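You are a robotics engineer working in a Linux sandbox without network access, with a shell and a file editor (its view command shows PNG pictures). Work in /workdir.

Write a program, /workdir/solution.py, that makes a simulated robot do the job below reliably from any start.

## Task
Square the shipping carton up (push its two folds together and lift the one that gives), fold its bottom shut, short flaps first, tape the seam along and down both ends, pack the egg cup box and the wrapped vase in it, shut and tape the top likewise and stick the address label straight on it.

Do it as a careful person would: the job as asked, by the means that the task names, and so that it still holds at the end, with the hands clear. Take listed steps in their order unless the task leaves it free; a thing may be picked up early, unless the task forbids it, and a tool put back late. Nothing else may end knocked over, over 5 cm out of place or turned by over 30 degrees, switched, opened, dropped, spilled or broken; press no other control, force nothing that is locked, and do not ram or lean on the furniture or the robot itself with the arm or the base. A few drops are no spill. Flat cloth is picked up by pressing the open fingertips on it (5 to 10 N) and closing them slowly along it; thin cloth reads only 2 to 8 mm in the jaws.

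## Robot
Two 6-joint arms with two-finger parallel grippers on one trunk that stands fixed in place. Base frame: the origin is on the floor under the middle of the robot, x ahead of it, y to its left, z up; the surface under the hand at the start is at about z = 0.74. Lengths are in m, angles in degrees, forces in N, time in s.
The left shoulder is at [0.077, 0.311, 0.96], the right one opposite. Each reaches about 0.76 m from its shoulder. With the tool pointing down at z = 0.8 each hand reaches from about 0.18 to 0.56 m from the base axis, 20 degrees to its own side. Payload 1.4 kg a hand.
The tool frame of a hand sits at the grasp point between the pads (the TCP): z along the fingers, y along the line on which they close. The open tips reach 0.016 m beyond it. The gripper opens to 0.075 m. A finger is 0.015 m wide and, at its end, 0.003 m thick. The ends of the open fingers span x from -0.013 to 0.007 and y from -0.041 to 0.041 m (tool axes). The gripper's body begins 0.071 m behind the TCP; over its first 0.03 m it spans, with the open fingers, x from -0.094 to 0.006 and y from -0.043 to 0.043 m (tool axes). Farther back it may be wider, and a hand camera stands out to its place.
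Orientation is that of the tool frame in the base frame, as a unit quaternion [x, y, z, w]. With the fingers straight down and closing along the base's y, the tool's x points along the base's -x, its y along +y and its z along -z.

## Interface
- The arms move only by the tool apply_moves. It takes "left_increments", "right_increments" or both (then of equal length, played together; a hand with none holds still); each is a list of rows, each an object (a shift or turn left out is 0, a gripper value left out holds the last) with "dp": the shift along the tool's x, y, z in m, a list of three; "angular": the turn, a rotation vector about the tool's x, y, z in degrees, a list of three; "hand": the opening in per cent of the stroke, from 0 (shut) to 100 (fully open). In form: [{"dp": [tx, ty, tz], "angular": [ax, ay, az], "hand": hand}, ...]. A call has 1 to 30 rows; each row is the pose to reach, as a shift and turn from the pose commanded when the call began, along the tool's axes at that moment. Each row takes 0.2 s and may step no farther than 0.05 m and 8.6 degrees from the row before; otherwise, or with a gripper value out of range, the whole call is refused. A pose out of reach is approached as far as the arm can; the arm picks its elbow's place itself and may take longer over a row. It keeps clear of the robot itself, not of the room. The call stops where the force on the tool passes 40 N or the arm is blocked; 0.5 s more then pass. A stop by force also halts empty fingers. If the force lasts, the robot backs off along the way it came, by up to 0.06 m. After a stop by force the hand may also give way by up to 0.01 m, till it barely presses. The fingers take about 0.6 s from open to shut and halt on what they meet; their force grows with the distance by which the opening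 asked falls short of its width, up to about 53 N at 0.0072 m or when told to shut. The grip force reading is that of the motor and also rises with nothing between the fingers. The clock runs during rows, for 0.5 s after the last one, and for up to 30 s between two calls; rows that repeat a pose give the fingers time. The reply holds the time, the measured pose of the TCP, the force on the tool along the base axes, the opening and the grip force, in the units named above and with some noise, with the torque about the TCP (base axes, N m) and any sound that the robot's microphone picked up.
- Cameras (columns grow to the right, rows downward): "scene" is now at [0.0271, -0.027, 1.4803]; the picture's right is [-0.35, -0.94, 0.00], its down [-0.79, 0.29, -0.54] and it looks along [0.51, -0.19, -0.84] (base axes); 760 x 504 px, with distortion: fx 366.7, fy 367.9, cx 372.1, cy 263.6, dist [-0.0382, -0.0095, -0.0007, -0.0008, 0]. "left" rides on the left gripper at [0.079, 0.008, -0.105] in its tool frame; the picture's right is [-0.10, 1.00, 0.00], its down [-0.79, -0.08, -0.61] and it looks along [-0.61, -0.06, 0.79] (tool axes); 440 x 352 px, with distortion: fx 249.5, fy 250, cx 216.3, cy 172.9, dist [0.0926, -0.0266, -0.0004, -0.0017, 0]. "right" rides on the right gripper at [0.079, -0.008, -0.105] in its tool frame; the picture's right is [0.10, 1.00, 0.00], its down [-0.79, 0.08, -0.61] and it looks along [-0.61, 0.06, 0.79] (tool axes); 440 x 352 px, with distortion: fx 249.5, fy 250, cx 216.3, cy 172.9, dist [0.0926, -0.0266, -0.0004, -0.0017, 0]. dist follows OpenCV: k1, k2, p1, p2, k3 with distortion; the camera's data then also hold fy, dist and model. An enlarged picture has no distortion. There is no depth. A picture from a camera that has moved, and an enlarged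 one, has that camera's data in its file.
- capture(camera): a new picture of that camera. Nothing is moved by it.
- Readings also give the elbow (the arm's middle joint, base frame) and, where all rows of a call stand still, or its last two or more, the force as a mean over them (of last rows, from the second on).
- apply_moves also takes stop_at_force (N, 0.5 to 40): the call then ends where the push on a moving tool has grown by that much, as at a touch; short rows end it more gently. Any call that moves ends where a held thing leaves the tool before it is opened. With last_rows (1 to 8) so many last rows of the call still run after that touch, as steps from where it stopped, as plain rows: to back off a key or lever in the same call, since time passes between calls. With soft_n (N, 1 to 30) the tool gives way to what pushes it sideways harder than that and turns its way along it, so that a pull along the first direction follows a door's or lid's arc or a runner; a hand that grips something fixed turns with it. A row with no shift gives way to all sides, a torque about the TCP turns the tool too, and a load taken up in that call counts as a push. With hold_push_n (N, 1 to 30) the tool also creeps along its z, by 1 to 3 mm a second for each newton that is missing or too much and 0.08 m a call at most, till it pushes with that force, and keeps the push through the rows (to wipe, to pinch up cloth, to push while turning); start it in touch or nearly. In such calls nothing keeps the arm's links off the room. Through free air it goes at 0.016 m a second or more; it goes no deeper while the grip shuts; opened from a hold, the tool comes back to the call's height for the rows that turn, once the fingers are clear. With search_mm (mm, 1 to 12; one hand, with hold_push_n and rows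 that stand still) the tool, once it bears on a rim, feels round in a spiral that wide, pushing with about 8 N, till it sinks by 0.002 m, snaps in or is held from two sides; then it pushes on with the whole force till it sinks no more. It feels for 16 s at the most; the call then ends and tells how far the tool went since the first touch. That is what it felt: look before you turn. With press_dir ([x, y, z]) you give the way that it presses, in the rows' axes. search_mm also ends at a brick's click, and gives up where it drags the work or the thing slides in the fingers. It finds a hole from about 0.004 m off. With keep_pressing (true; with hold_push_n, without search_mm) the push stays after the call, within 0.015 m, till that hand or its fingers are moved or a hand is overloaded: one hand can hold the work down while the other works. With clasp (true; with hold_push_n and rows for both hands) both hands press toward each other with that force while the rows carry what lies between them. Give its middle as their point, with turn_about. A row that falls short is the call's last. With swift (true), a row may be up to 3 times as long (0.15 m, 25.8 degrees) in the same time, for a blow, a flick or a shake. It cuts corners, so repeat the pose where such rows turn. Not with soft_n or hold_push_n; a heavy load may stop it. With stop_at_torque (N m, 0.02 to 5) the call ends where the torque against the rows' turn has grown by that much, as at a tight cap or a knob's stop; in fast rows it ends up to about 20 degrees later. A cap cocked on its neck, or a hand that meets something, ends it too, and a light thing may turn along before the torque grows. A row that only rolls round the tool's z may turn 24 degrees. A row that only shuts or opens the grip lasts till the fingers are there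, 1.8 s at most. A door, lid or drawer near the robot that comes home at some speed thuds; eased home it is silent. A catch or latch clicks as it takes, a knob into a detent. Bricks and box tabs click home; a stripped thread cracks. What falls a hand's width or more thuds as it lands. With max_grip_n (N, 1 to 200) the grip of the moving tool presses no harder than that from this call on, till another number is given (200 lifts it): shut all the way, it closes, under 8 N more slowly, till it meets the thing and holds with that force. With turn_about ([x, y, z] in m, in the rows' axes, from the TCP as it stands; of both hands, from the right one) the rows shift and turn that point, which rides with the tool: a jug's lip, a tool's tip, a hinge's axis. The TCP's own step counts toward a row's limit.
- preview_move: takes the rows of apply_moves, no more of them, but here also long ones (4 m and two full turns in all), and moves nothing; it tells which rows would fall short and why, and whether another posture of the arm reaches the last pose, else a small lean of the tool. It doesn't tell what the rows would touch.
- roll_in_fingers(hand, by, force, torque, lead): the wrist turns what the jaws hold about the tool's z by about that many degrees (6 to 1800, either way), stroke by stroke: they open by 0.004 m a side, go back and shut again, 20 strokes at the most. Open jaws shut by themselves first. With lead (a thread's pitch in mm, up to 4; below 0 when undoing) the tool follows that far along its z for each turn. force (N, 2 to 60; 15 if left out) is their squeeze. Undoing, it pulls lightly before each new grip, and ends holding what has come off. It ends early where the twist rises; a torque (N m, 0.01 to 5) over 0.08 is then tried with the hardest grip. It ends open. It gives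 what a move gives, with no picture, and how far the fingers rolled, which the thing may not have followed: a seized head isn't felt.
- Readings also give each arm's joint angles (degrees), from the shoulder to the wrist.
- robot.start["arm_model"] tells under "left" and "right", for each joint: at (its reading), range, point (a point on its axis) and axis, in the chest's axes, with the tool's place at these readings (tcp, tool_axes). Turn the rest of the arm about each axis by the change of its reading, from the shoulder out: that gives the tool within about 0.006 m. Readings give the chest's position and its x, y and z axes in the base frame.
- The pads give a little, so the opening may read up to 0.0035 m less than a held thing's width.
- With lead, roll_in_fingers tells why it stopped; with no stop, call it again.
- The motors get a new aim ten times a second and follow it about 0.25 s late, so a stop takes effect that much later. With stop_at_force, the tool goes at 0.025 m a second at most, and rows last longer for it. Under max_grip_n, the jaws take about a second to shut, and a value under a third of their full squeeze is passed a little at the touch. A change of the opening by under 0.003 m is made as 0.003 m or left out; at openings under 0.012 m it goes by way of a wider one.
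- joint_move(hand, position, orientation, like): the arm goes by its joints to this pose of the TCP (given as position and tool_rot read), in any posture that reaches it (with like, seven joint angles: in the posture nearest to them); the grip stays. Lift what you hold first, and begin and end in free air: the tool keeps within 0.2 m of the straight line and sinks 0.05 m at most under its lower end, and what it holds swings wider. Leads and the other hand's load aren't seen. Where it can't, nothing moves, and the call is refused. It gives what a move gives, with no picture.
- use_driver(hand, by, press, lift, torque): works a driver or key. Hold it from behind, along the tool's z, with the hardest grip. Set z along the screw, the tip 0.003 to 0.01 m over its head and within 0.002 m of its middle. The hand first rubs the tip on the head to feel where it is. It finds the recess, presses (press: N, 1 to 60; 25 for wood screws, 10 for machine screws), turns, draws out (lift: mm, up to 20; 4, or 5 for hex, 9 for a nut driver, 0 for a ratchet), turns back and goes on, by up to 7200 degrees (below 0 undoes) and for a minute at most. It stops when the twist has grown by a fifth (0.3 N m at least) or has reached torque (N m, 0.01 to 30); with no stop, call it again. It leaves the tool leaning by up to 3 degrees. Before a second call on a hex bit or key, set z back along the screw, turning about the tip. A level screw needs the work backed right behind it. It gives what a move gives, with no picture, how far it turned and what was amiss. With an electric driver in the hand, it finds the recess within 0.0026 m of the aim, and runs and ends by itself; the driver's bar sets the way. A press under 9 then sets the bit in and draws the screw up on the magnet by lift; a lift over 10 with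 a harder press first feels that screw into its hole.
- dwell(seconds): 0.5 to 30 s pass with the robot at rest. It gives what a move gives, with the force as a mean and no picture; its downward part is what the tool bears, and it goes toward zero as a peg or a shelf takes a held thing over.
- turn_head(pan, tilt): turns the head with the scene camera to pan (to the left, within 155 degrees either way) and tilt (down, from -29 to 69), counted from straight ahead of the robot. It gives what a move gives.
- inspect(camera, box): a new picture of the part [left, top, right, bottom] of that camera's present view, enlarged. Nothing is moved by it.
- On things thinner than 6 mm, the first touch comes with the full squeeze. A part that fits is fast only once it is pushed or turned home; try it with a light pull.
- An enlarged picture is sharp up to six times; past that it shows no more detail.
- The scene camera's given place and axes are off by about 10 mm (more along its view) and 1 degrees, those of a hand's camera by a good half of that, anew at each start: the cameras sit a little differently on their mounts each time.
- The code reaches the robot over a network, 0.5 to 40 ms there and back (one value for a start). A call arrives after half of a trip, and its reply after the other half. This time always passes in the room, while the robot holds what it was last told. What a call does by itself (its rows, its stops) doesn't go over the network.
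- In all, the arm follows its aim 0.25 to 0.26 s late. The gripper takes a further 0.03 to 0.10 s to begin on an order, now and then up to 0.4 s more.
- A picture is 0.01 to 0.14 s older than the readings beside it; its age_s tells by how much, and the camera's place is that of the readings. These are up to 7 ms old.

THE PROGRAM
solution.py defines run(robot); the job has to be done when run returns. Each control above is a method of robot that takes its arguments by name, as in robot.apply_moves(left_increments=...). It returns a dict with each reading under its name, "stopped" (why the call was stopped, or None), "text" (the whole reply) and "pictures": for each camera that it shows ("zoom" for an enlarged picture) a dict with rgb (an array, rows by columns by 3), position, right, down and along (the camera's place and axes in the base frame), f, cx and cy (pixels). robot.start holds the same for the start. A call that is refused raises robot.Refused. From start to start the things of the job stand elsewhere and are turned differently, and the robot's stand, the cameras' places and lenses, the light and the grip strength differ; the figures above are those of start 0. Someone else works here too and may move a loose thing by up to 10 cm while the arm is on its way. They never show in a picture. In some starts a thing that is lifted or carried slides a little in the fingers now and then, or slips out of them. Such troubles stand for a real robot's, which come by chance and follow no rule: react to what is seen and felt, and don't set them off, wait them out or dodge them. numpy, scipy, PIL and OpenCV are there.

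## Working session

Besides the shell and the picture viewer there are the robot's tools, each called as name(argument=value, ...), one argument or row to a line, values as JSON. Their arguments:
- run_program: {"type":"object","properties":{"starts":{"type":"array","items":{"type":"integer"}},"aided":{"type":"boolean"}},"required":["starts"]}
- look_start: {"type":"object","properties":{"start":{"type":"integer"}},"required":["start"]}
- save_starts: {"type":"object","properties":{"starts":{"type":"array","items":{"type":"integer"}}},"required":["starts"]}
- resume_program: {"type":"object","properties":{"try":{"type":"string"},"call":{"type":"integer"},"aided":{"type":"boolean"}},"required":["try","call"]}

Start 0 reads:
time_s: 0.0
left_position: [0.2655, 0.4573, 1.0144]
left_tool_rot: [-0.006, 1.0, 0.003, 0.0]
left_ft_force: [-0.1, 0.5, 0.8]
left_wrist_torque: [-0.01, -0.01, -0.01]
left_width: 0.075
left_grasp_force: 0.0
left_joint angles: [-32.2, 5.4, 0.0, 91.2, 83.4, 90.2, -31.5]
left_elbow: [0.0982, 0.324, 1.2231]
right_position: [0.3054, -0.1332, 0.9839]
right_tool_rot: [-0.004, 1.0, 0.004, -0.003]
right_ft_force: [-0.8, -0.5, -0.3]
right_wrist_torque: [0.01, 0.01, -0.01]
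right_width: 0.075
right_grasp_force: 0.0
right_joint angles: [29.8, 13.7, 0.0, 88.4, 77.9, 89.5, 29.3]
right_elbow: [0.1308, -0.2589, 1.2169]
chest position: [-0.0003, -0.0003, 0.9602]
chest axes: [[1.0, -0.0002, 0.0], [0.0002, 1.0, 0.0], [0.0, 0.0, 1.0]]
head pan, tilt: [-20.3, 57.2]
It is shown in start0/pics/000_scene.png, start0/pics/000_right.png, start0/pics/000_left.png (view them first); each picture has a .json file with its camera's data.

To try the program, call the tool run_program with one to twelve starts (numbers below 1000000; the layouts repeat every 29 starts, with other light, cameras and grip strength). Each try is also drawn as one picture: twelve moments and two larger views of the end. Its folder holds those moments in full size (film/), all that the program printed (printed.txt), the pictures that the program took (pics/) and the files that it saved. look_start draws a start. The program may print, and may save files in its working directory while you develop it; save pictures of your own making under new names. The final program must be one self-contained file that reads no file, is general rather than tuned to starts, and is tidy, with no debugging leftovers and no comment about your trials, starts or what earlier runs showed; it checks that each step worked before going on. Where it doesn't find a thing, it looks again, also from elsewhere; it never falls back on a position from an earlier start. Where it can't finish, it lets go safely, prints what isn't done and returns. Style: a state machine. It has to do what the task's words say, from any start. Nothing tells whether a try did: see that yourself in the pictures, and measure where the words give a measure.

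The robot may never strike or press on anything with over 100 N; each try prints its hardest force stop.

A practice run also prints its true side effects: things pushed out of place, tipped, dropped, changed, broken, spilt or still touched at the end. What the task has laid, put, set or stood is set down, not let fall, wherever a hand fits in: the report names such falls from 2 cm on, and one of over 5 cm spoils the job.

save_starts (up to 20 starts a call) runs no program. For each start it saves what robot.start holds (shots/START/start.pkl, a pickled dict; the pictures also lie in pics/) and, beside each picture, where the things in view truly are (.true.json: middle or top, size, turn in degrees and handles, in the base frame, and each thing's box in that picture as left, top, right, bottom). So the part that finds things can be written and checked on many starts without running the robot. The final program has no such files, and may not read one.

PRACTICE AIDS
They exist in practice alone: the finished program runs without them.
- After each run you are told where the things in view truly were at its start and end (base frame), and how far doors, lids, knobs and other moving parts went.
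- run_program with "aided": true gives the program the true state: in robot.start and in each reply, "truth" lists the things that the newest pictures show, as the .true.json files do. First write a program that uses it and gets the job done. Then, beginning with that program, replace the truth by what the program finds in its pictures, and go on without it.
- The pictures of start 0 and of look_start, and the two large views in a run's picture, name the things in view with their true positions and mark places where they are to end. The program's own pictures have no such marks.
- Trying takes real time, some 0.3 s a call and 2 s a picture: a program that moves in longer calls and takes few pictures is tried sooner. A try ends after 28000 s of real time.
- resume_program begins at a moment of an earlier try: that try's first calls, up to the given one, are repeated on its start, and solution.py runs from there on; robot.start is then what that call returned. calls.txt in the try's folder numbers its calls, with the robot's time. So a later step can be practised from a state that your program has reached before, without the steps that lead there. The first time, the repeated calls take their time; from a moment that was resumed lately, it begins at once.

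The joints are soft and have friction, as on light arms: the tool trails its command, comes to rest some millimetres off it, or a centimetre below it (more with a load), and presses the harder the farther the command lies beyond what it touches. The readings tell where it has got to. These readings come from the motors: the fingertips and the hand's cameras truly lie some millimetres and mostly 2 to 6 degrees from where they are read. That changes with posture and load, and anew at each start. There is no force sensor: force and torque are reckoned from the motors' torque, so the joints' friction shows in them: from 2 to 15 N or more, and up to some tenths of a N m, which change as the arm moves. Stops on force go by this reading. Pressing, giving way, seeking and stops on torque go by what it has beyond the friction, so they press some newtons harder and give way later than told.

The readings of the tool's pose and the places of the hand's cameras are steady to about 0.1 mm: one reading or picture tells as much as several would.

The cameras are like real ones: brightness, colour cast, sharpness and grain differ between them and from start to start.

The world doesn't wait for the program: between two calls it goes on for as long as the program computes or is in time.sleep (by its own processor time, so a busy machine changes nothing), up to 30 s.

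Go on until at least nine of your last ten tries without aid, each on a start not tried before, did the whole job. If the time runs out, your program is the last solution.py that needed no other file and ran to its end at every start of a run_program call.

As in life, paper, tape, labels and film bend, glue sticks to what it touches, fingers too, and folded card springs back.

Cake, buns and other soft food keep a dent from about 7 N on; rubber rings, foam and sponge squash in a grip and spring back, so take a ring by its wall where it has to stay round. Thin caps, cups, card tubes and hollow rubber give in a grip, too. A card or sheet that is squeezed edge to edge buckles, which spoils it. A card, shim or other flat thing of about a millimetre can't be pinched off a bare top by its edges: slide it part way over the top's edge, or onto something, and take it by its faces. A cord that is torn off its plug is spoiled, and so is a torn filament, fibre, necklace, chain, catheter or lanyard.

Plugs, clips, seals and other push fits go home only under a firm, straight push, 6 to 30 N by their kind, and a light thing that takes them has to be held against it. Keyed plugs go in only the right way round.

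```bash
cd /workdir; ls -laR . | head -50; cat start0/pics/*.json; nproc; free -g; python3 -V
```

```text
.:
total 16
drwxr-xr-x  4 agent agent 4096 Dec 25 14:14 .
drwxr-xr-x 22 root  root  4096 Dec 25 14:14 ..
drwxr-xr-x  2 agent agent 4096 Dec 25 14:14 pics
drwxr-xr-x  3 agent agent 4096 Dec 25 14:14 start0

./pics:
total 8
drwxr-xr-x 2 agent agent 4096 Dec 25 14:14 .
drwxr-xr-x 4 agent agent 4096 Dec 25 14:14 ..

./start0:
total 12
drwxr-xr-x 3 agent agent 4096 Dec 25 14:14 .
drwxr-xr-x 4 agent agent 4096 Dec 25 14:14 ..
drwxr-xr-x 2 agent agent 4096 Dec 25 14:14 pics

./start0/pics:
total 1068
drwxr-xr-x 2 agent agent   4096 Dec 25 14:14 .
drwxr-xr-x 3 agent agent   4096 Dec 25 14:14 ..
-rw-r--r-- 1 agent agent    277 Jan  1  1970 000_left.json
-rw-r--r-- 1 agent agent 238050 Jan  1  1970 000_left.png
-rw-r--r-- 1 agent agent    278 Jan  1  1970 000_right.json
-rw-r--r-- 1 agent agent 194229 Jan  1  1970 000_right.png
-rw-r--r-- 1 agent agent    279 Jan  1  1970 000_scene.json
-rw-r--r-- 1 agent agent 631498 Jan  1  1970 000_scene.png
{"position": [0.187, 0.4637, 1.1198], "right": [0.0854, 0.9963, 0.0049], "down": [0.7882, -0.0705, 0.6113], "along": [0.6094, -0.0483, -0.7914], "f": 249.5, "cx": 216.3, "cy": 172.9, "fy": 250.0, "dist": [0.0926, -0.0266, -0.0004, -0.0017, 0], "model": "radial", "age_s": 0.02}{"position": [0.2269, -0.1431, 1.0883], "right": [-0.1056, 0.9944, 0.0087], "down": [0.7894, 0.0785, 0.6088], "along": [0.6048, 0.0712, -0.7932], "f": 249.5, "cx": 216.3, "cy": 172.9, "fy": 250.0, "dist": [0.0926, -0.0266, -0.0004, -0.0017, 0], "model": "radial", "age_s": 0.04}{"position": [0.0271, -0.027, 1.4803], "right": [-0.3468, -0.9379, 0.0], "down": [-0.788, 0.2914, -0.5424], "along": [0.5087, -0.1881, -0.8401], "f": 366.7, "cx": 372.1, "cy": 263.6, "fy": 367.9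, "dist": [-0.0382, -0.0095, -0.0007, -0.0008, 0], "model": "radial", "age_s": 0.029}2
               total        used        free      shared  buff/cache   available
Mem:               3           0           3           0           0           3
Swap:              0           0           0
Python 3.13.15
```

View /workdir/start0/pics/000_scene.png

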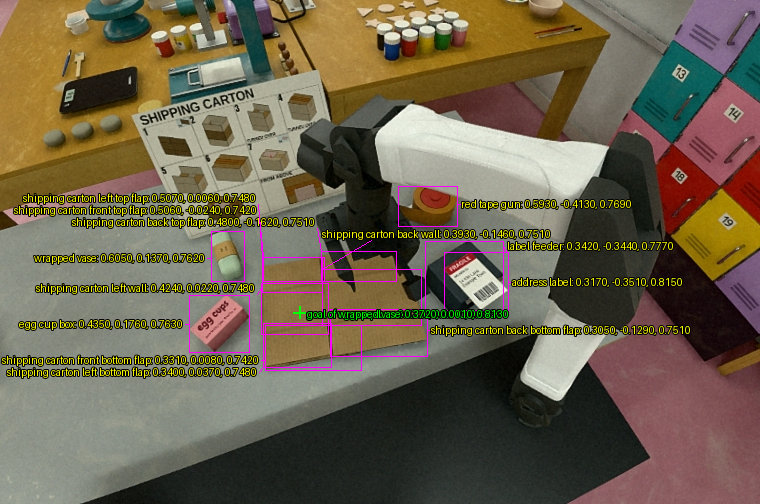

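View /workdir/start0/pics/000_right.png

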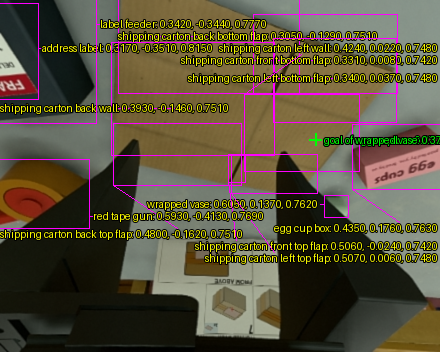

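View /workdir/start0/pics/000_left.png

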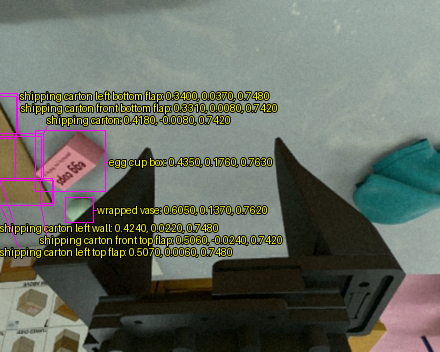

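save_starts(
  starts=[0,1,2,3,4,5,6,7,8,9,10,11,12,13,14,15,16,17,18,19],
)

```text
shots/0: start.pkl, pics/000_scene.true.json, pics/000_right.true.json, pics/000_left.true.json
shots/1: start.pkl, pics/000_scene.true.json, pics/000_right.true.json, pics/000_left.true.json
shots/2: start.pkl, pics/000_scene.true.json, pics/000_right.true.json, pics/000_left.true.json
shots/3: start.pkl, pics/000_scene.true.json, pics/000_right.true.json, pics/000_left.true.json
shots/4: start.pkl, pics/000_scene.true.json, pics/000_right.true.json, pics/000_left.true.json
shots/5: start.pkl, pics/000_scene.true.json, pics/000_right.true.json, pics/000_left.true.json
shots/6: start.pkl, pics/000_scene.true.json, pics/000_right.true.json, pics/000_left.true.json
shots/7: start.pkl, pics/000_scene.true.json, pics/000_right.true.json, pics/000_left.true.json
shots/8: start.pkl, pics/000_scene.true.json, pics/000_right.true.json, pics/000_left.true.json
shots/9: start.pkl, pics/000_scene.true.json, pics/000_right.true.json, pics/000_left.true.json
shots/10: start.pkl, pics/000_scene.true.json, pics/000_right.true.json, pics/000_left.true.json
shots/11: start.pkl, pics/000_scene.true.json, pics/000_right.true.json, pics/000_left.true.json
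shots/12: start.pkl, pics/000_scene.true.json, pics/000_right.true.json, pics/000_left.true.json
shots/13: start.pkl, pics/000_scene.true.json, pics/000_right.true.json, pics/000_left.true.json
shots/14: start.pkl, pics/000_scene.true.json, pics/000_right.true.json, pics/000_left.true.json
shots/15: start.pkl, pics/000_scene.true.json, pics/000_right.true.json, pics/000_left.true.json
shots/16: start.pkl, pics/000_scene.true.json, pics/000_right.true.json, pics/000_left.true.json
shots/17: start.pkl, pics/000_scene.true.json, pics/000_right.true.json, pics/000_left.true.json
shots/18: start.pkl, pics/000_scene.true.json, pics/000_right.true.json, pics/000_left.true.json
shots/19: start.pkl, pics/000_scene.true.json, pics/000_right.true.json, pics/000_left.true.json
```

save_starts(
  starts=[20,21,22,23,24,25,26,27,28],
)

```text
shots/20: start.pkl, pics/000_scene.true.json, pics/000_right.true.json, pics/000_left.true.json
shots/21: start.pkl, pics/000_scene.true.json, pics/000_right.true.json, pics/000_left.true.json
shots/22: start.pkl, pics/000_scene.true.json, pics/000_right.true.json, pics/000_left.true.json
shots/23: start.pkl, pics/000_scene.true.json, pics/000_right.true.json, pics/000_left.true.json
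shots/24: start.pkl, pics/000_scene.true.json, pics/000_right.true.json, pics/000_left.true.json
shots/25: start.pkl, pics/000_scene.true.json, pics/000_right.true.json, pics/000_left.true.json
shots/26: start.pkl, pics/000_scene.true.json, pics/000_right.true.json, pics/000_left.true.json
shots/27: start.pkl, pics/000_scene.true.json, pics/000_right.true.json, pics/000_left.true.json
shots/28: start.pkl, pics/000_scene.true.json, pics/000_right.true.json, pics/000_left.true.json
```

```bash
cd /workdir; ls -R shots/0; cat shots/0/pics/000_scene.true.json; python3 -c "
import pickle
d=pickle.load(open('shots/0/start.pkl','rb'))
for k,v in d.items():
    if k=='pictures':
        for c,p in v.items(): print(c,{a:(b.shape if hasattr(b,'shape') and b.size>10 else b) for a,b in p.items()})
    else: print(k,':',v)
"; pip list 2>/dev/null
```

```text
shots/0:
pics
start.pkl

shots/0/pics:
000_left.json
000_left.png
000_left.true.json
000_right.json
000_right.png
000_right.true.json
000_scene.json
000_scene.png
000_scene.true.json
{"time_s": 0.0, "things": [{"name": "shipping carton", "centre": [0.418, -0.008, 0.742], "size": [0.2, 0.106, 0.004], "yaw": -100.0, "tilt": 0, "foot_top_z": [0.74, 0.743]}, {"name": "egg cup box", "centre": [0.435, 0.176, 0.763], "size": [0.1, 0.054, 0.046], "yaw": -57.0, "tilt": 0, "foot_top_z": [0.74, 0.786], "box": [189, 295, 249, 352]}, {"name": "shipping carton inside", "top": [0.372, 0.001, 0.813], "size": [0.188, 0.128], "yaw": -100.0}, {"name": "wrapped vase", "centre": [0.605, 0.137, 0.762], "size": [0.125, 0.046, 0.044], "yaw": 7.0, "tilt": 0, "foot_top_z": [0.74, 0.784], "box": [211, 231, 244, 281]}, {"name": "address label", "centre": [0.317, -0.351, 0.815], "size": [0.076, 0.114, 0.0], "yaw": -76.0, "tilt": 0, "foot_top_z": [0.814, 0.816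], "box": [444, 252, 508, 310]}, {"name": "shipping carton back bottom flap", "centre": [0.305, -0.129, 0.751], "handles": [[0.273, -0.156, 0.751]], "moves": "turns", "axis": [-0.18, -0.98, 0.0], "pivot": [0.341, -0.136, 0.751], "now": 0.0, "shut_open": [90.0, 0.0], "box": [330, 309, 427, 356]}, {"name": "shipping carton back wall", "centre": [0.393, -0.146, 0.751], "moves": "turns", "axis": [-0.98, 0.18, 0.0], "pivot": [0.375, -0.244, 0.749], "now": 178.0, "shut_open": [90.0, 0.0], "box": [322, 269, 421, 325]}, {"name": "shipping carton front bottom flap", "centre": [0.331, 0.008, 0.742], "handles": [[0.31, 0.045, 0.742]], "moves": "turns", "axis": [0.18, 0.98, 0.0], "pivot": [0.366, 0.002, 0.742], "now": 0.0, "shut_open": [90.0, 0.0], "box": [265, 325, 361, 370]}, {"name": "shipping carton left bottom flap", "centre": [0.34, 0.037, 0.748], "handles": [[0.309, 0.02, 0.749]], "moves": "turns", "axis": [-0.18, -0.98, 0.03], "pivot": [0.375, 0.031, 0.748], "now": 0.0, "shut_open": [90.0, 0.0], "box": [263, 323, 331, 367]}, {"name": "shipping carton back top flap", "centre": [0.48, -0.162, 0.751], "handles": [[0.507, -0.167, 0.751]], "moves": "turns", "axis": [0.18, 0.98, 0.0], "pivot": [0.445, -0.155, 0.751], "now": 0.0, "shut_open": [90.0, 0.0], "box": [321, 251, 396, 281]}, {"name": "label feeder", "centre": [0.342, -0.344, 0.777], "size": [0.12, 0.118, 0.075], "yaw": -76.0, "tilt": 0, "foot_top_z": [0.74, 0.815], "box": [425, 241, 503, 317]}, {"name": "shipping carton left wall", "centre": [0.424, 0.022, 0.748], "moves": "turns", "axis": [-0.98, 0.18, 0.0], "pivot": [0.411, -0.047, 0.749], "now": 2.0, "shut_open": [90.0, 0.0], "box": [261, 283, 328, 334]}, {"name": "shipping carton front top flap", "centre": [0.506, -0.024, 0.742], "handles": [[0.532, -0.029, 0.742]], "moves":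 "turns", "axis": [-0.18, -0.98, 0.0], "pivot": [0.471, -0.018, 0.742], "now": 0.0, "shut_open": [90.0, 0.0], "box": [263, 257, 324, 281]}, {"name": "shipping carton left top flap", "centre": [0.507, 0.006, 0.748], "handles": [[0.534, 0.001, 0.748]], "moves": "turns", "axis": [0.18, 0.98, -0.03], "pivot": [0.472, 0.013, 0.748], "now": 0.0, "shut_open": [90.0, 0.0], "box": [262, 257, 322, 292]}, {"name": "red tape gun", "centre": [0.593, -0.413, 0.769], "size": [0.307, 0.125, 0.058], "yaw": 114.0, "tilt": 0, "foot_top_z": [0.74, 0.798], "handles": [[0.647, -0.492, 0.769]], "box": [398, 186, 457, 226]}]}stopped : None
text : time_s: 0.0
left_position: [0.2655, 0.4573, 1.0144]
left_tool_rot: [-0.006, 1.0, 0.003, 0.0]
left_ft_force: [-0.1, 0.5, 0.8]
left_wrist_torque: [-0.01, -0.01, -0.01]
left_width: 0.075
left_grasp_force: 0.0
left_joint angles: [-32.2, 5.4, 0.0, 91.2, 83.4, 90.2, -31.5]
left_elbow: [0.0982, 0.324, 1.2231]
right_position: [0.3054, -0.1332, 0.9839]
right_tool_rot: [-0.004, 1.0, 0.004, -0.003]
right_ft_force: [-0.8, -0.5, -0.3]
right_wrist_torque: [0.01, 0.01, -0.01]
right_width: 0.075
right_grasp_force: 0.0
right_joint angles: [29.8, 13.7, 0.0, 88.4, 77.9, 89.5, 29.3]
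right_elbow: [0.1308, -0.2589, 1.2169]
chest position: [-0.0003, -0.0003, 0.9602]
chest axes: [[1.0, -0.0002, 0.0], [0.0002, 1.0, 0.0], [0.0, 0.0, 1.0]]
head pan, tilt: [-20.3, 57.2]
time_s : 0.0
left_position : [0.2655, 0.4573, 1.0144]
left_tool_rot : [-0.006, 1.0, 0.003, 0.0]
left_ft_force : [-0.1, 0.5, 0.8]
left_wrist_torque : [-0.01, -0.01, -0.01]
left_width : 0.075
left_grasp_force : 0.0
left_joint angles : [-32.2, 5.4, 0.0, 91.2, 83.4, 90.2, -31.5]
left_elbow : [0.0982, 0.324, 1.2231]
right_position : [0.3054, -0.1332, 0.9839]
right_tool_rot : [-0.004, 1.0, 0.004, -0.003]
right_ft_force : [-0.8, -0.5, -0.3]
right_wrist_torque : [0.01, 0.01, -0.01]
right_width : 0.075
right_grasp_force : 0.0
right_joint angles : [29.8, 13.7, 0.0, 88.4, 77.9, 89.5, 29.3]
right_elbow : [0.1308, -0.2589, 1.2169]
chest position : [-0.0003, -0.0003, 0.9602]
chest axes : [[1.0, -0.0002, 0.0], [0.0002, 1.0, 0.0], [0.0, 0.0, 1.0]]
head pan, tilt : [-20.3, 57.2]
scene {'position': array([ 0.0271, -0.027 ,  1.4803]), 'right': array([-0.3468, -0.9379,  0.    ]), 'down': array([-0.788 ,  0.2914, -0.5424]), 'along': array([ 0.5087, -0.1881, -0.8401]), 'f': 366.7, 'cx': 372.1, 'cy': 263.6, 'fy': 367.9, 'dist': array([-0.0382, -0.0095, -0.0007, -0.0008,  0.    ]), 'model': 'radial', 'age_s': 0.029, 'rgb': (504, 760, 3)}
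right {'position': array([ 0.2269, -0.1431,  1.0883]), 'right': array([-0.1056,  0.9944,  0.0087]), 'down': array([0.7894, 0.0785, 0.6088]), 'along': array([ 0.6048,  0.0712, -0.7932]), 'f': 249.5, 'cx': 216.3, 'cy': 172.9, 'fy': 250.0, 'dist': array([ 0.0926, -0.0266, -0.0004, -0.0017,  0.    ]), 'model': 'radial', 'age_s': 0.04, 'rgb': (352, 440, 3)}
left {'position': array([0.187 , 0.4637, 1.1198]), 'right': array([0.0854, 0.9963, 0.0049]), 'down': array([ 0.7882, -0.0705,  0.6113]), 'along': array([ 0.6094, -0.0483, -0.7914]), 'f': 249.5, 'cx': 216.3, 'cy': 172.9, 'fy': 250.0, 'dist': array([ 0.0926, -0.0266, -0.0004, -0.0017,  0.    ]), 'model': 'radial', 'age_s': 0.02, 'rgb': (352, 440, 3)}
arm_model : {'left': {'at': [-32.2, 5.36, 0.0, 91.15, 83.4, 90.25, -31.51], 'range': [[-148.0, 173.0], [-88.0, 118.0], [0.0, 0.0], [2.0, 175.0], [-88.0, 88.0], [2.0, 178.0], [-118.0, 118.0]], 'point': [[0.06, 0.3, -0.0409], [0.0769, 0.3106, 0.0], [0.0769, 0.3106, 0.0], [0.0978, 0.3238, 0.2628], [0.3095, 0.4571, 0.2947], [0.3431, 0.4782, 0.2207], [0.3096, 0.4573, 0.1854]], 'axis': [[0.0, 0.0, -1.0], [-0.5328, 0.8462, 0.0], [0.0, 0.0, 0.0], [-0.5328, 0.8462, 0.0], [-0.5328, 0.8462, 0.0], [0.8462, 0.5328, 0.0016], [0.0009, -0.0046, 1.0]], 'slides': [False, False, False, False, False, False, False], 'tcp': [0.2655, 0.4574, 0.0544], 'tool_axes': [[-0.9999, -0.0121, 0.0009], [-0.0121, 0.9999, 0.0046], [-0.0009, 0.0046, -1.0]]}, 'right': {'at': [29.76, 13.66, 0.0, 88.45, 77.93, 89.46, 29.3], 'range': [[-148.0, 173.0], [-88.0, 118.0], [0.0, 0.0], [2.0, 175.0], [-88.0, 88.0], [2.0, 178.0], [-118.0, 118.0]], 'point': [[0.06, -0.3, -0.0409], [0.0774, -0.2901, 0.0], [0.0774, -0.2901, 0.0], [0.1315, -0.2591, 0.2565], [0.3504, -0.134, 0.2638], [0.3846, -0.1144, 0.1898], [0.3501, -0.1337, 0.1545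]], 'axis': [[0.0, 0.0, 1.0], [-0.4963, 0.8681, 0.0], [0.0, 0.0, 0.0], [-0.4963, 0.8681, 0.0], [-0.4963, 0.8681, 0.0], [-0.8681, -0.4963, 0.0006], [-0.0052, 0.0079, -1.0]], 'slides': [False, False, False, False, False, False, False], 'tcp': [0.3055, -0.1331, 0.0238], 'tool_axes': [[-1.0, -0.0081, 0.0052], [-0.008, 0.9999, 0.0079], [-0.0052, 0.0079, -1.0]]}}
```

View /workdir/shots/0/pics/000_scene.png

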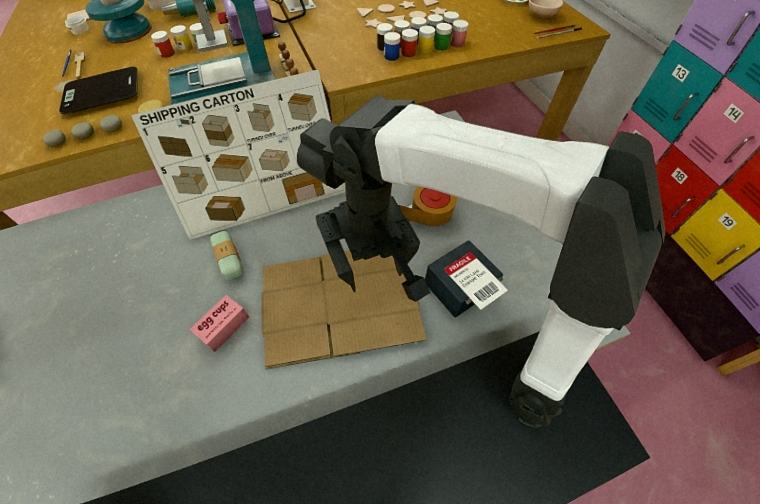

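```bash
cd /workdir; mkdir -p tmp; python3 -c "
import pickle,json,numpy as np,cv2
ims=[]
for s in range(29):
    d=pickle.load(open(f'shots/{s}/start.pkl','rb'))
    t={}
    for c in ['scene','left','right']:
        for x in json.load(open(f'shots/{s}/pics/000_{c}.true.json'))['things']: t[x['name']]=x
    print(s, d['pictures']['scene']['rgb'].shape, round(d['pictures']['scene']['f']), d['pictures']['scene']['position'], d['head pan, tilt'], d['chest position'], d['left_position'], d['right_position'])
    for n,x in t.items():
        if 'flap' in n or 'wall' in n: continue
        print('     ',n,x.get('centre',x.get('top')),x['size'],x['yaw'],x.get('handles',''), x.get('foot_top_z'))
    im=cv2.resize(d['pictures']['scene']['rgb'],(640,424)); cv2.putText(im,str(s),(5,25),0,1,(255,255,0),2); ims.append(im)
for k in range(0,29,9):
    l=ims[k:k+9]
    while len(l)<9: l.append(np.zeros_like(ims[0]))
    cv2.imwrite(f'tmp/m{k}.png',np.vstack([np.hstack(l[i:i+3]) for i in (0,3,6)])[:,:,::-1])
"
```

```text
0 (504, 760, 3) 367 [ 0.0271 -0.027   1.4803] [-20.3, 57.2] [-0.0003, -0.0003, 0.9602] [0.2655, 0.4573, 1.0144] [0.3054, -0.1332, 0.9839]
      shipping carton [0.418, -0.008, 0.742] [0.2, 0.106, 0.004] -100.0  [0.74, 0.743]
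      egg cup box [0.435, 0.176, 0.763] [0.1, 0.054, 0.046] -57.0  [0.74, 0.786]
      shipping carton inside [0.372, 0.001, 0.813] [0.188, 0.128] -100.0  None
      wrapped vase [0.605, 0.137, 0.762] [0.125, 0.046, 0.044] 7.0  [0.74, 0.784]
      address label [0.317, -0.351, 0.815] [0.076, 0.114, 0.0] -76.0  [0.814, 0.816]
      label feeder [0.342, -0.344, 0.777] [0.12, 0.118, 0.075] -76.0  [0.74, 0.815]
      red tape gun [0.593, -0.413, 0.769] [0.307, 0.125, 0.058] 114.0 [[0.647, -0.492, 0.769]] [0.74, 0.798]
1 (504, 760, 3) 402 [ 0.0277 -0.0024  1.4761] [-1.9, 60.3] [-0.0001, 0.0002, 0.96] [0.2931, 0.1586, 0.9741] [0.3222, -0.0745, 0.9544]
      egg cup box [0.329, 0.2, 0.763] [0.1, 0.054, 0.046] 35.0  [0.74, 0.786]
      shipping carton inside [0.465, 0.061, 0.813] [0.188, 0.128] -89.0  None
      wrapped vase [0.553, 0.219, 0.762] [0.125, 0.046, 0.044] -168.0  [0.74, 0.784]
      address label [0.431, -0.307, 0.815] [0.076, 0.114, 0.0] -94.0  [0.814, 0.816]
      label feeder [0.457, -0.309, 0.777] [0.12, 0.118, 0.075] -94.0  [0.74, 0.815]
2 (504, 760, 3) 363 [ 0.0368 -0.0199  1.4885] [-13.5, 51.4] [0.0002, -0.0003, 0.9599] [0.2802, 0.1845, 1.0142] [0.2669, -0.0579, 0.9536]
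      egg cup box [0.456, 0.312, 0.763] [0.1, 0.054, 0.046] -47.0  [0.74, 0.786]
      shipping carton inside [0.473, 0.071, 0.813] [0.188, 0.128] -92.0  None
      wrapped vase [0.638, 0.286, 0.762] [0.125, 0.046, 0.044] -44.0  [0.74, 0.784]
      address label [0.46, -0.285, 0.815] [0.076, 0.114, 0.0] -66.0  [0.814, 0.816]
      label feeder [0.484, -0.274, 0.777] [0.12, 0.118, 0.075] -66.0  [0.74, 0.815]
3 (504, 760, 3) 374 [0.0288 0.0068 1.4773] [5.2, 59.4] [0.0, 0.0001, 0.9598] [0.3333, 0.2546, 1.0042] [0.2599, -0.0753, 1.0067]
      shipping carton [0.376, 0.11, 0.742] [0.2, 0.106, 0.004] -62.0  [0.74, 0.743]
      egg cup box [0.61, 0.068, 0.763] [0.1, 0.054, 0.046] -48.0  [0.74, 0.786]
      shipping carton inside [0.334, 0.088, 0.813] [0.188, 0.128] -62.0  None
      wrapped vase [0.526, 0.314, 0.762] [0.125, 0.046, 0.044] -8.0  [0.74, 0.784]
      address label [0.452, -0.252, 0.815] [0.076, 0.114, 0.0] -94.0  [0.814, 0.816]
      label feeder [0.478, -0.253, 0.777] [0.12, 0.118, 0.075] -94.0  [0.74, 0.815]
4 (504, 760, 3) 385 [ 0.0335 -0.0102  1.4826] [-7.3, 55.5] [0.0001, 0.0001, 0.9599] [0.3377, 0.2052, 0.9539] [0.3118, -0.1104, 0.9541]
      shipping carton [0.488, 0.048, 0.742] [0.2, 0.106, 0.004] -115.0  [0.74, 0.743]
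      egg cup box [0.269, 0.146, 0.763] [0.1, 0.054, 0.046] 38.0  [0.74, 0.786]
      shipping carton inside [0.445, 0.068, 0.813] [0.188, 0.128] -115.0  None
      wrapped vase [0.483, 0.301, 0.762] [0.125, 0.046, 0.044] -72.0  [0.74, 0.784]
      address label [0.348, -0.254, 0.815] [0.076, 0.114, 0.0] -122.0  [0.814, 0.816]
      label feeder [0.37, -0.268, 0.777] [0.12, 0.118, 0.075] -122.0  [0.74, 0.815]
      red tape gun [0.694, -0.299, 0.769] [0.307, 0.125, 0.058] 97.0 [[0.722, -0.39, 0.769]] [0.74, 0.798]
5 (504, 760, 3) 432 [ 0.0242 -0.0093  1.4734] [-7.6, 62.4] [0.0002, -0.0, 0.9601] [0.3127, 0.2413, 1.0202] [0.3187, -0.0909, 0.9544]
      shipping carton [0.413, 0.052, 0.742] [0.2, 0.106, 0.004] -106.0  [0.74, 0.743]
      egg cup box [0.387, 0.229, 0.763] [0.1, 0.054, 0.046] 174.0  [0.74, 0.786]
      shipping carton inside [0.368, 0.066, 0.813] [0.188, 0.128] -106.0  None
      wrapped vase [0.554, 0.289, 0.762] [0.125, 0.046, 0.044] 92.0  [0.74, 0.784]
      address label [0.399, -0.295, 0.815] [0.076, 0.114, 0.0] -69.0  [0.814, 0.816]
      label feeder [0.423, -0.286, 0.777] [0.12, 0.118, 0.075] -69.0  [0.74, 0.815]
6 (504, 760, 3) 434 [ 0.0281 -0.0107  1.4772] [-8.2, 59.5] [-0.0002, -0.0, 0.96] [0.2912, 0.1624, 0.9983] [0.3173, -0.095, 0.9541]
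      egg cup box [0.386, 0.19, 0.763] [0.1, 0.054, 0.046] 121.0  [0.74, 0.786]
      shipping carton inside [0.483, 0.034, 0.813] [0.188, 0.128] -95.0  None
      wrapped vase [0.583, 0.255, 0.762] [0.125, 0.046, 0.044] 35.0  [0.74, 0.784]
      address label [0.345, -0.354, 0.815] [0.076, 0.114, 0.0] -78.0  [0.814, 0.816]
      label feeder [0.371, -0.349, 0.777] [0.12, 0.118, 0.075] -78.0  [0.74, 0.815]
7 (504, 760, 3) 357 [ 0.0231 -0.0076  1.4724] [-6.3, 63.3] [-0.0001, -0.0001, 0.96] [0.3251, 0.2672, 1.0173] [0.2689, -0.0495, 0.9533]
      shipping carton [0.503, 0.104, 0.742] [0.2, 0.106, 0.004] -82.0  [0.74, 0.743]
      egg cup box [0.363, 0.283, 0.763] [0.1, 0.054, 0.046] 3.0  [0.74, 0.786]
      shipping carton inside [0.457, 0.098, 0.813] [0.188, 0.128] -82.0  None
      wrapped vase [0.539, 0.334, 0.762] [0.125, 0.046, 0.044] -61.0  [0.74, 0.784]
      address label [0.383, -0.276, 0.815] [0.076, 0.114, 0.0] -101.0  [0.814, 0.816]
      label feeder [0.408, -0.281, 0.777] [0.12, 0.118, 0.075] -101.0  [0.74, 0.815]
8 (504, 760, 3) 400 [ 0.0317 -0.017   1.4819] [-12.3, 55.9] [0.0, 0.0001, 0.96] [0.3549, 0.1727, 0.9539] [0.2607, -0.0751, 0.9791]
      shipping carton [0.502, 0.053, 0.742] [0.2, 0.106, 0.004] -82.0  [0.74, 0.743]
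      egg cup box [0.553, 0.253, 0.763] [0.1, 0.054, 0.046] 0.0  [0.74, 0.786]
      shipping carton inside [0.455, 0.047, 0.813] [0.188, 0.128] -82.0  None
      wrapped vase [0.701, 0.062, 0.762] [0.125, 0.046, 0.044] 71.0  [0.74, 0.784]
      address label [0.514, -0.329, 0.815] [0.076, 0.114, 0.0] -97.0  [0.814, 0.816]
      label feeder [0.54, -0.333, 0.777] [0.12, 0.118, 0.075] -97.0  [0.74, 0.815]
9 (504, 760, 3) 403 [ 0.0265 -0.0116  1.4757] [-9.1, 60.6] [0.0, -0.0, 0.9601] [0.3112, 0.1153, 0.9542] [0.3126, -0.1089, 0.9542]
      shipping carton [0.442, 0.008, 0.742] [0.2, 0.106, 0.004] -73.0  [0.74, 0.743]
      egg cup box [0.359, 0.194, 0.763] [0.1, 0.054, 0.046] 15.0  [0.74, 0.786]
      shipping carton inside [0.397, -0.006, 0.813] [0.188, 0.128] -73.0  None
      wrapped vase [0.534, 0.256, 0.762] [0.125, 0.046, 0.044] 42.0  [0.74, 0.784]
      address label [0.462, -0.341, 0.815] [0.076, 0.114, 0.0] -78.0  [0.814, 0.816]
      label feeder [0.487, -0.336, 0.777] [0.12, 0.118, 0.075] -78.0  [0.74, 0.815]
10 (504, 760, 3) 432 [ 0.0294 -0.0094  1.4782] [-7.1, 58.7] [-0.0, -0.0, 0.9601] [0.3205, 0.2324, 0.9534] [0.3219, -0.0751, 0.9544]
      shipping carton [0.451, 0.056, 0.742] [0.2, 0.106, 0.004] -88.0  [0.74, 0.743]
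      egg cup box [0.449, 0.23, 0.763] [0.1, 0.054, 0.046] -111.0  [0.74, 0.786]
      shipping carton inside [0.404, 0.054, 0.813] [0.188, 0.128] -88.0  None
      wrapped vase [0.597, 0.264, 0.762] [0.125, 0.046, 0.044] -113.0  [0.74, 0.784]
      address label [0.416, -0.272, 0.815] [0.076, 0.114, 0.0] -106.0  [0.814, 0.816]
      label feeder [0.441, -0.279, 0.777] [0.12, 0.118, 0.075] -106.0  [0.74, 0.815]
11 (504, 760, 3) 357 [ 0.0221 -0.0071  1.4715] [-6.0, 64.0] [-0.0001, 0.0001, 0.96] [0.2767, 0.1883, 1.0104] [0.2688, -0.0465, 0.9532]
      shipping carton [0.301, 0.059, 0.742] [0.2, 0.106, 0.004] -13.0  [0.74, 0.743]
      egg cup box [0.359, 0.269, 0.763] [0.1, 0.054, 0.046] 95.0  [0.74, 0.786]
      shipping carton inside [0.29, 0.013, 0.813] [0.188, 0.128] -13.0  None
      wrapped vase [0.599, 0.219, 0.762] [0.125, 0.046, 0.044] -48.0  [0.74, 0.784]
      address label [0.368, -0.273, 0.815] [0.076, 0.114, 0.0] -110.0  [0.814, 0.816]
      label feeder [0.393, -0.282, 0.777] [0.12, 0.118, 0.075] -110.0  [0.74, 0.815]
12 (504, 760, 3) 386 [ 0.026  -0.0061  1.4748] [-4.9, 61.4] [-0.0001, -0.0002, 0.9601] [0.2383, 0.489, 0.9866] [0.2665, -0.0607, 0.9759]
      shipping carton [0.497, 0.05, 0.742] [0.2, 0.106, 0.004] -104.0  [0.74, 0.743]
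      egg cup box [0.532, 0.284, 0.763] [0.1, 0.054, 0.046] -112.0  [0.74, 0.786]
      shipping carton inside [0.451, 0.061, 0.813] [0.188, 0.128] -104.0  None
      wrapped vase [0.643, 0.234, 0.762] [0.125, 0.046, 0.044] -83.0  [0.74, 0.784]
      address label [0.393, -0.257, 0.815] [0.076, 0.114, 0.0] -117.0  [0.814, 0.816]
      label feeder [0.416, -0.269, 0.777] [0.12, 0.118, 0.075] -117.0  [0.74, 0.815]
13 (504, 760, 3) 384 [ 0.0299 -0.0054  1.4705] [-4.1, 60.7] [-0.0, -0.0002, 0.96] [0.3188, 0.2351, 0.9765] [0.2598, -0.0733, 0.9843]
      shipping carton [0.454, 0.047, 0.742] [0.2, 0.106, 0.004] -70.0  [0.74, 0.743]
      egg cup box [0.405, 0.304, 0.763] [0.1, 0.054, 0.046] 102.0  [0.74, 0.786]
      shipping carton inside [0.41, 0.031, 0.813] [0.188, 0.128] -70.0  None
      wrapped vase [0.529, 0.33, 0.762] [0.125, 0.046, 0.044] -139.0  [0.74, 0.784]
      address label [0.433, -0.294, 0.815] [0.076, 0.114, 0.0] -88.0  [0.814, 0.816]
      label feeder [0.459, -0.293, 0.777] [0.12, 0.118, 0.075] -88.0  [0.74, 0.815]
      leaflet [0.74, 0.176, 0.873] [0.42, 0.193, 0.265] -88.0  [0.74, 1.005]
14 (504, 760, 3) 382 [0.0329 0.0042 1.4814] [3.0, 56.4] [-0.0, 0.0001, 0.9599] [0.2982, 0.2623, 0.9532] [0.2687, -0.0392, 0.9544]
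      egg cup box [0.427, 0.344, 0.763] [0.1, 0.054, 0.046] -148.0  [0.74, 0.786]
      shipping carton inside [0.408, 0.143, 0.813] [0.188, 0.128] -129.0  None
      wrapped vase [0.58, 0.31, 0.762] [0.125, 0.046, 0.044] -15.0  [0.74, 0.784]
      address label [0.432, -0.286, 0.815] [0.076, 0.114, 0.0] -58.0  [0.814, 0.816]
      label feeder [0.455, -0.273, 0.777] [0.12, 0.118, 0.075] -58.0  [0.74, 0.815]
15 (504, 760, 3) 360 [ 0.027  -0.0196  1.4778] [-15.1, 58.9] [0.0002, -0.0001, 0.96] [0.2599, 0.4653, 1.0177] [0.3167, -0.098, 0.9545]
      shipping carton [0.42, -0.001, 0.742] [0.2, 0.106, 0.004] -103.0  [0.74, 0.743]
      egg cup box [0.478, 0.163, 0.763] [0.1, 0.054, 0.046] -175.0  [0.74, 0.786]
      shipping carton inside [0.374, 0.01, 0.813] [0.188, 0.128] -103.0  None
      wrapped vase [0.602, 0.184, 0.762] [0.125, 0.046, 0.044] 80.0  [0.74, 0.784]
      address label [0.362, -0.315, 0.815] [0.076, 0.114, 0.0] -98.0  [0.814, 0.816]
      label feeder [0.388, -0.319, 0.777] [0.12, 0.118, 0.075] -98.0  [0.74, 0.815]
      red tape gun [0.562, -0.418, 0.769] [0.307, 0.125, 0.058] 102.0 [[0.598, -0.506, 0.769]] [0.74, 0.798]
16 (504, 760, 3) 373 [ 0.0227 -0.011   1.4724] [-9.1, 63.3] [0.0, -0.0002, 0.96] [0.3368, 0.2082, 0.9539] [0.3179, -0.0912, 0.9543]
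      shipping carton [0.492, 0.033, 0.742] [0.2, 0.106, 0.004] -78.0  [0.74, 0.743]
      egg cup box [0.296, 0.178, 0.763] [0.1, 0.054, 0.046] -130.0  [0.74, 0.786]
      shipping carton inside [0.446, 0.023, 0.813] [0.188, 0.128] -78.0  None
      wrapped vase [0.481, 0.292, 0.762] [0.125, 0.046, 0.044] 62.0  [0.74, 0.784]
      address label [0.448, -0.346, 0.815] [0.076, 0.114, 0.0] -81.0  [0.814, 0.816]
      label feeder [0.474, -0.342, 0.777] [0.12, 0.118, 0.075] -81.0  [0.74, 0.815]
17 (504, 760, 3) 356 [ 0.0274 -0.01    1.4764] [-7.8, 60.1] [0.0001, 0.0001, 0.96] [0.3038, 0.1379, 0.9538] [0.3225, -0.0802, 0.9545]
      shipping carton [0.456, 0.035, 0.742] [0.2, 0.106, 0.004] -74.0  [0.74, 0.743]
      egg cup box [0.375, 0.216, 0.763] [0.1, 0.054, 0.046] 103.0  [0.74, 0.786]
      shipping carton inside [0.411, 0.022, 0.813] [0.188, 0.128] -74.0  None
      wrapped vase [0.592, 0.208, 0.762] [0.125, 0.046, 0.044] 24.0  [0.74, 0.784]
      address label [0.448, -0.318, 0.815] [0.076, 0.114, 0.0] -109.0  [0.814, 0.816]
      label feeder [0.473, -0.327, 0.777] [0.12, 0.118, 0.075] -109.0  [0.74, 0.815]
18 (504, 760, 3) 439 [ 0.0285 -0.0083  1.4772] [-6.4, 59.4] [0.0, 0.0002, 0.9599] [0.3256, 0.5222, 0.955] [0.3037, -0.1349, 0.9539]
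      egg cup box [0.458, 0.146, 0.763] [0.1, 0.054, 0.046] -177.0  [0.74, 0.786]
      shipping carton inside [0.424, 0.025, 0.813] [0.188, 0.128] 176.0  None
      wrapped vase [0.613, 0.173, 0.762] [0.125, 0.046, 0.044] 83.0  [0.74, 0.784]
      address label [0.385, -0.326, 0.815] [0.076, 0.114, 0.0] -94.0  [0.814, 0.816]
      label feeder [0.411, -0.327, 0.777] [0.12, 0.118, 0.075] -94.0  [0.74, 0.815]
19 (504, 760, 3) 383 [ 0.0305 -0.0101  1.4794] [-7.5, 57.8] [0.0001, 0.0, 0.96] [0.3069, 0.1253, 1.0068] [0.3509, -0.1774, 0.9538]
      egg cup box [0.414, 0.185, 0.763] [0.1, 0.054, 0.046] 115.0  [0.74, 0.786]
      shipping carton inside [0.434, -0.008, 0.813] [0.188, 0.128] -148.0  None
      wrapped vase [0.616, 0.216, 0.762] [0.125, 0.046, 0.044] 57.0  [0.74, 0.784]
      address label [0.371, -0.36, 0.815] [0.076, 0.114, 0.0] -108.0  [0.814, 0.816]
      label feeder [0.396, -0.368, 0.777] [0.12, 0.118, 0.075] -108.0  [0.74, 0.815]
      red tape gun [0.654, -0.436, 0.769] [0.307, 0.125, 0.058] 73.0 [[0.643, -0.531, 0.769]] [0.74, 0.798]
20 (504, 760, 3) 397 [ 0.029  -0.0094  1.4778] [-7.1, 59.0] [0.0001, 0.0001, 0.9598] [0.3333, 0.5133, 0.9543] [0.2855, -0.1724, 0.9865]
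      egg cup box [0.542, 0.18, 0.763] [0.1, 0.054, 0.046] -159.0  [0.74, 0.786]
      shipping carton inside [0.429, -0.027, 0.813] [0.188, 0.128] -101.0  None
      wrapped vase [0.675, 0.145, 0.762] [0.125, 0.046, 0.044] -114.0  [0.74, 0.784]
      address label [0.356, -0.326, 0.815] [0.076, 0.114, 0.0] -106.0  [0.814, 0.816]
      label feeder [0.381, -0.333, 0.777] [0.12, 0.118, 0.075] -106.0  [0.74, 0.815]
21 (504, 760, 3) 402 [0.0306 0.0053 1.479 ] [4.0, 58.1] [-0.0, 0.0001, 0.9599] [0.2677, 0.5778, 0.9551] [0.2675, -0.0583, 0.9832]
      shipping carton [0.417, 0.068, 0.742] [0.2, 0.106, 0.004] -127.0  [0.74, 0.743]
      egg cup box [0.449, 0.313, 0.763] [0.1, 0.054, 0.046] 74.0  [0.74, 0.786]
      shipping carton inside [0.38, 0.096, 0.813] [0.188, 0.128] -127.0  None
      wrapped vase [0.611, 0.326, 0.762] [0.125, 0.046, 0.044] 83.0  [0.74, 0.784]
      address label [0.352, -0.268, 0.815] [0.076, 0.114, 0.0] -73.0  [0.814, 0.816]
      label feeder [0.376, -0.26, 0.777] [0.12, 0.118, 0.075] -73.0  [0.74, 0.815]
22 (504, 760, 3) 373 [ 0.0291 -0.0104  1.478 ] [-7.9, 58.8] [0.0, 0.0001, 0.9601] [0.2985, 0.1517, 1.0138] [0.2989, -0.1443, 0.9768]
      shipping carton [0.437, -0.061, 0.742] [0.2, 0.106, 0.004] 23.0  [0.74, 0.743]
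      egg cup box [0.514, 0.186, 0.763] [0.1, 0.054, 0.046] -20.0  [0.74, 0.786]
      shipping carton inside [0.456, -0.105, 0.813] [0.188, 0.128] 23.0  None
      wrapped vase [0.637, 0.316, 0.762] [0.125, 0.046, 0.044] -45.0  [0.74, 0.784]
      address label [0.481, -0.292, 0.815] [0.076, 0.114, 0.0] -92.0  [0.814, 0.816]
      label feeder [0.507, -0.293, 0.777] [0.12, 0.118, 0.075] -92.0  [0.74, 0.815]
23 (504, 760, 3) 382 [0.0333 0.0169 1.4836] [12.1, 54.7] [0.0, -0.0002, 0.9601] [0.3239, 0.2252, 1.0162] [0.2706, -0.0163, 0.9542]
      egg cup box [0.703, 0.181, 0.763] [0.1, 0.054, 0.046] -89.0  [0.74, 0.786]
      shipping carton inside [0.401, 0.167, 0.813] [0.188, 0.128] -94.0  None
      wrapped vase [0.356, 0.326, 0.762] [0.125, 0.046, 0.044] 170.0  [0.74, 0.784]
      address label [0.498, -0.212, 0.815] [0.076, 0.114, 0.0] -84.0  [0.814, 0.816]
      label feeder [0.523, -0.209, 0.777] [0.12, 0.118, 0.075] -84.0  [0.74, 0.815]
24 (504, 760, 3) 356 [ 0.0269 -0.0114  1.476 ] [-8.9, 60.3] [-0.0, -0.0002, 0.96] [0.3435, 0.1934, 0.9529] [0.2699, -0.0422, 0.9792]
      shipping carton [0.457, 0.093, 0.742] [0.2, 0.106, 0.004] -97.0  [0.74, 0.743]
      egg cup box [0.466, 0.287, 0.763] [0.1, 0.054, 0.046] 46.0  [0.74, 0.786]
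      shipping carton inside [0.411, 0.099, 0.813] [0.188, 0.128] -97.0  None
      wrapped vase [0.63, 0.259, 0.762] [0.125, 0.046, 0.044] -90.0  [0.74, 0.784]
      address label [0.347, -0.272, 0.815] [0.076, 0.114, 0.0] -115.0  [0.814, 0.816]
      label feeder [0.37, -0.283, 0.777] [0.12, 0.118, 0.075] -115.0  [0.74, 0.815]
25 (504, 760, 3) 392 [0.0329 0.0017 1.4811] [1.2, 56.5] [0.0, 0.0002, 0.9598] [0.2423, 0.4878, 1.0203] [0.3151, -0.1036, 0.9819]
      shipping carton [0.489, 0.036, 0.742] [0.2, 0.106, 0.004] -106.0  [0.74, 0.743]
      egg cup box [0.483, 0.247, 0.763] [0.1, 0.054, 0.046] -19.0  [0.74, 0.786]
      shipping carton inside [0.444, 0.049, 0.813] [0.188, 0.128] -106.0  None
      wrapped vase [0.594, 0.328, 0.762] [0.125, 0.046, 0.044] 103.0  [0.74, 0.784]
      address label [0.407, -0.326, 0.815] [0.076, 0.114, 0.0] -103.0  [0.814, 0.816]
      label feeder [0.432, -0.332, 0.777] [0.12, 0.118, 0.075] -103.0  [0.74, 0.815]
26 (504, 760, 3) 351 [ 0.0268 -0.0016  1.4752] [-1.2, 61.0] [-0.0001, -0.0, 0.9602] [0.3568, 0.2426, 0.9535] [0.2679, -0.0529, 0.9539]
      shipping carton [0.5, 0.148, 0.742] [0.2, 0.106, 0.004] -67.0  [0.74, 0.743]
      egg cup box [0.506, 0.341, 0.763] [0.1, 0.054, 0.046] 75.0  [0.74, 0.786]
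      shipping carton inside [0.457, 0.13, 0.813] [0.188, 0.128] -67.0  None
      wrapped vase [0.688, 0.342, 0.762] [0.125, 0.046, 0.044] -55.0  [0.74, 0.784]
      address label [0.489, -0.226, 0.815] [0.076, 0.114, 0.0] -92.0  [0.814, 0.816]
      label feeder [0.515, -0.227, 0.777] [0.12, 0.118, 0.075] -92.0  [0.74, 0.815]
27 (504, 760, 3) 388 [ 0.0277 -0.0047  1.4762] [-3.6, 60.3] [-0.0002, -0.0, 0.9602] [0.3171, 0.2385, 0.9533] [0.2657, -0.0496, 1.0036]
      shipping carton [0.437, 0.092, 0.742] [0.2, 0.106, 0.004] -99.0  [0.74, 0.743]
      egg cup box [0.449, 0.286, 0.763] [0.1, 0.054, 0.046] 144.0  [0.74, 0.786]
      shipping carton inside [0.39, 0.099, 0.813] [0.188, 0.128] -99.0  None
      wrapped vase [0.601, 0.306, 0.762] [0.125, 0.046, 0.044] -64.0  [0.74, 0.784]
      address label [0.386, -0.264, 0.815] [0.076, 0.114, 0.0] -86.0  [0.814, 0.816]
      label feeder [0.412, -0.262, 0.777] [0.12, 0.118, 0.075] -86.0  [0.74, 0.815]
28 (504, 760, 3) 363 [0.0253 0.0061 1.4741] [4.9, 61.9] [0.0001, 0.0, 0.9599] [0.3217, 0.2262, 0.954] [0.2663, -0.0552, 0.9529]
      shipping carton [0.338, 0.063, 0.742] [0.2, 0.106, 0.004] -70.0  [0.74, 0.743]
      egg cup box [0.569, 0.191, 0.763] [0.1, 0.054, 0.046] -115.0  [0.74, 0.786]
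      shipping carton inside [0.294, 0.047, 0.813] [0.188, 0.128] -70.0  None
      wrapped vase [0.51, 0.329, 0.762] [0.125, 0.046, 0.044] -64.0  [0.74, 0.784]
      address label [0.347, -0.261, 0.815] [0.076, 0.114, 0.0] -71.0  [0.814, 0.816]
      label feeder [0.372, -0.253, 0.777] [0.12, 0.118, 0.075] -71.0  [0.74, 0.815]
```

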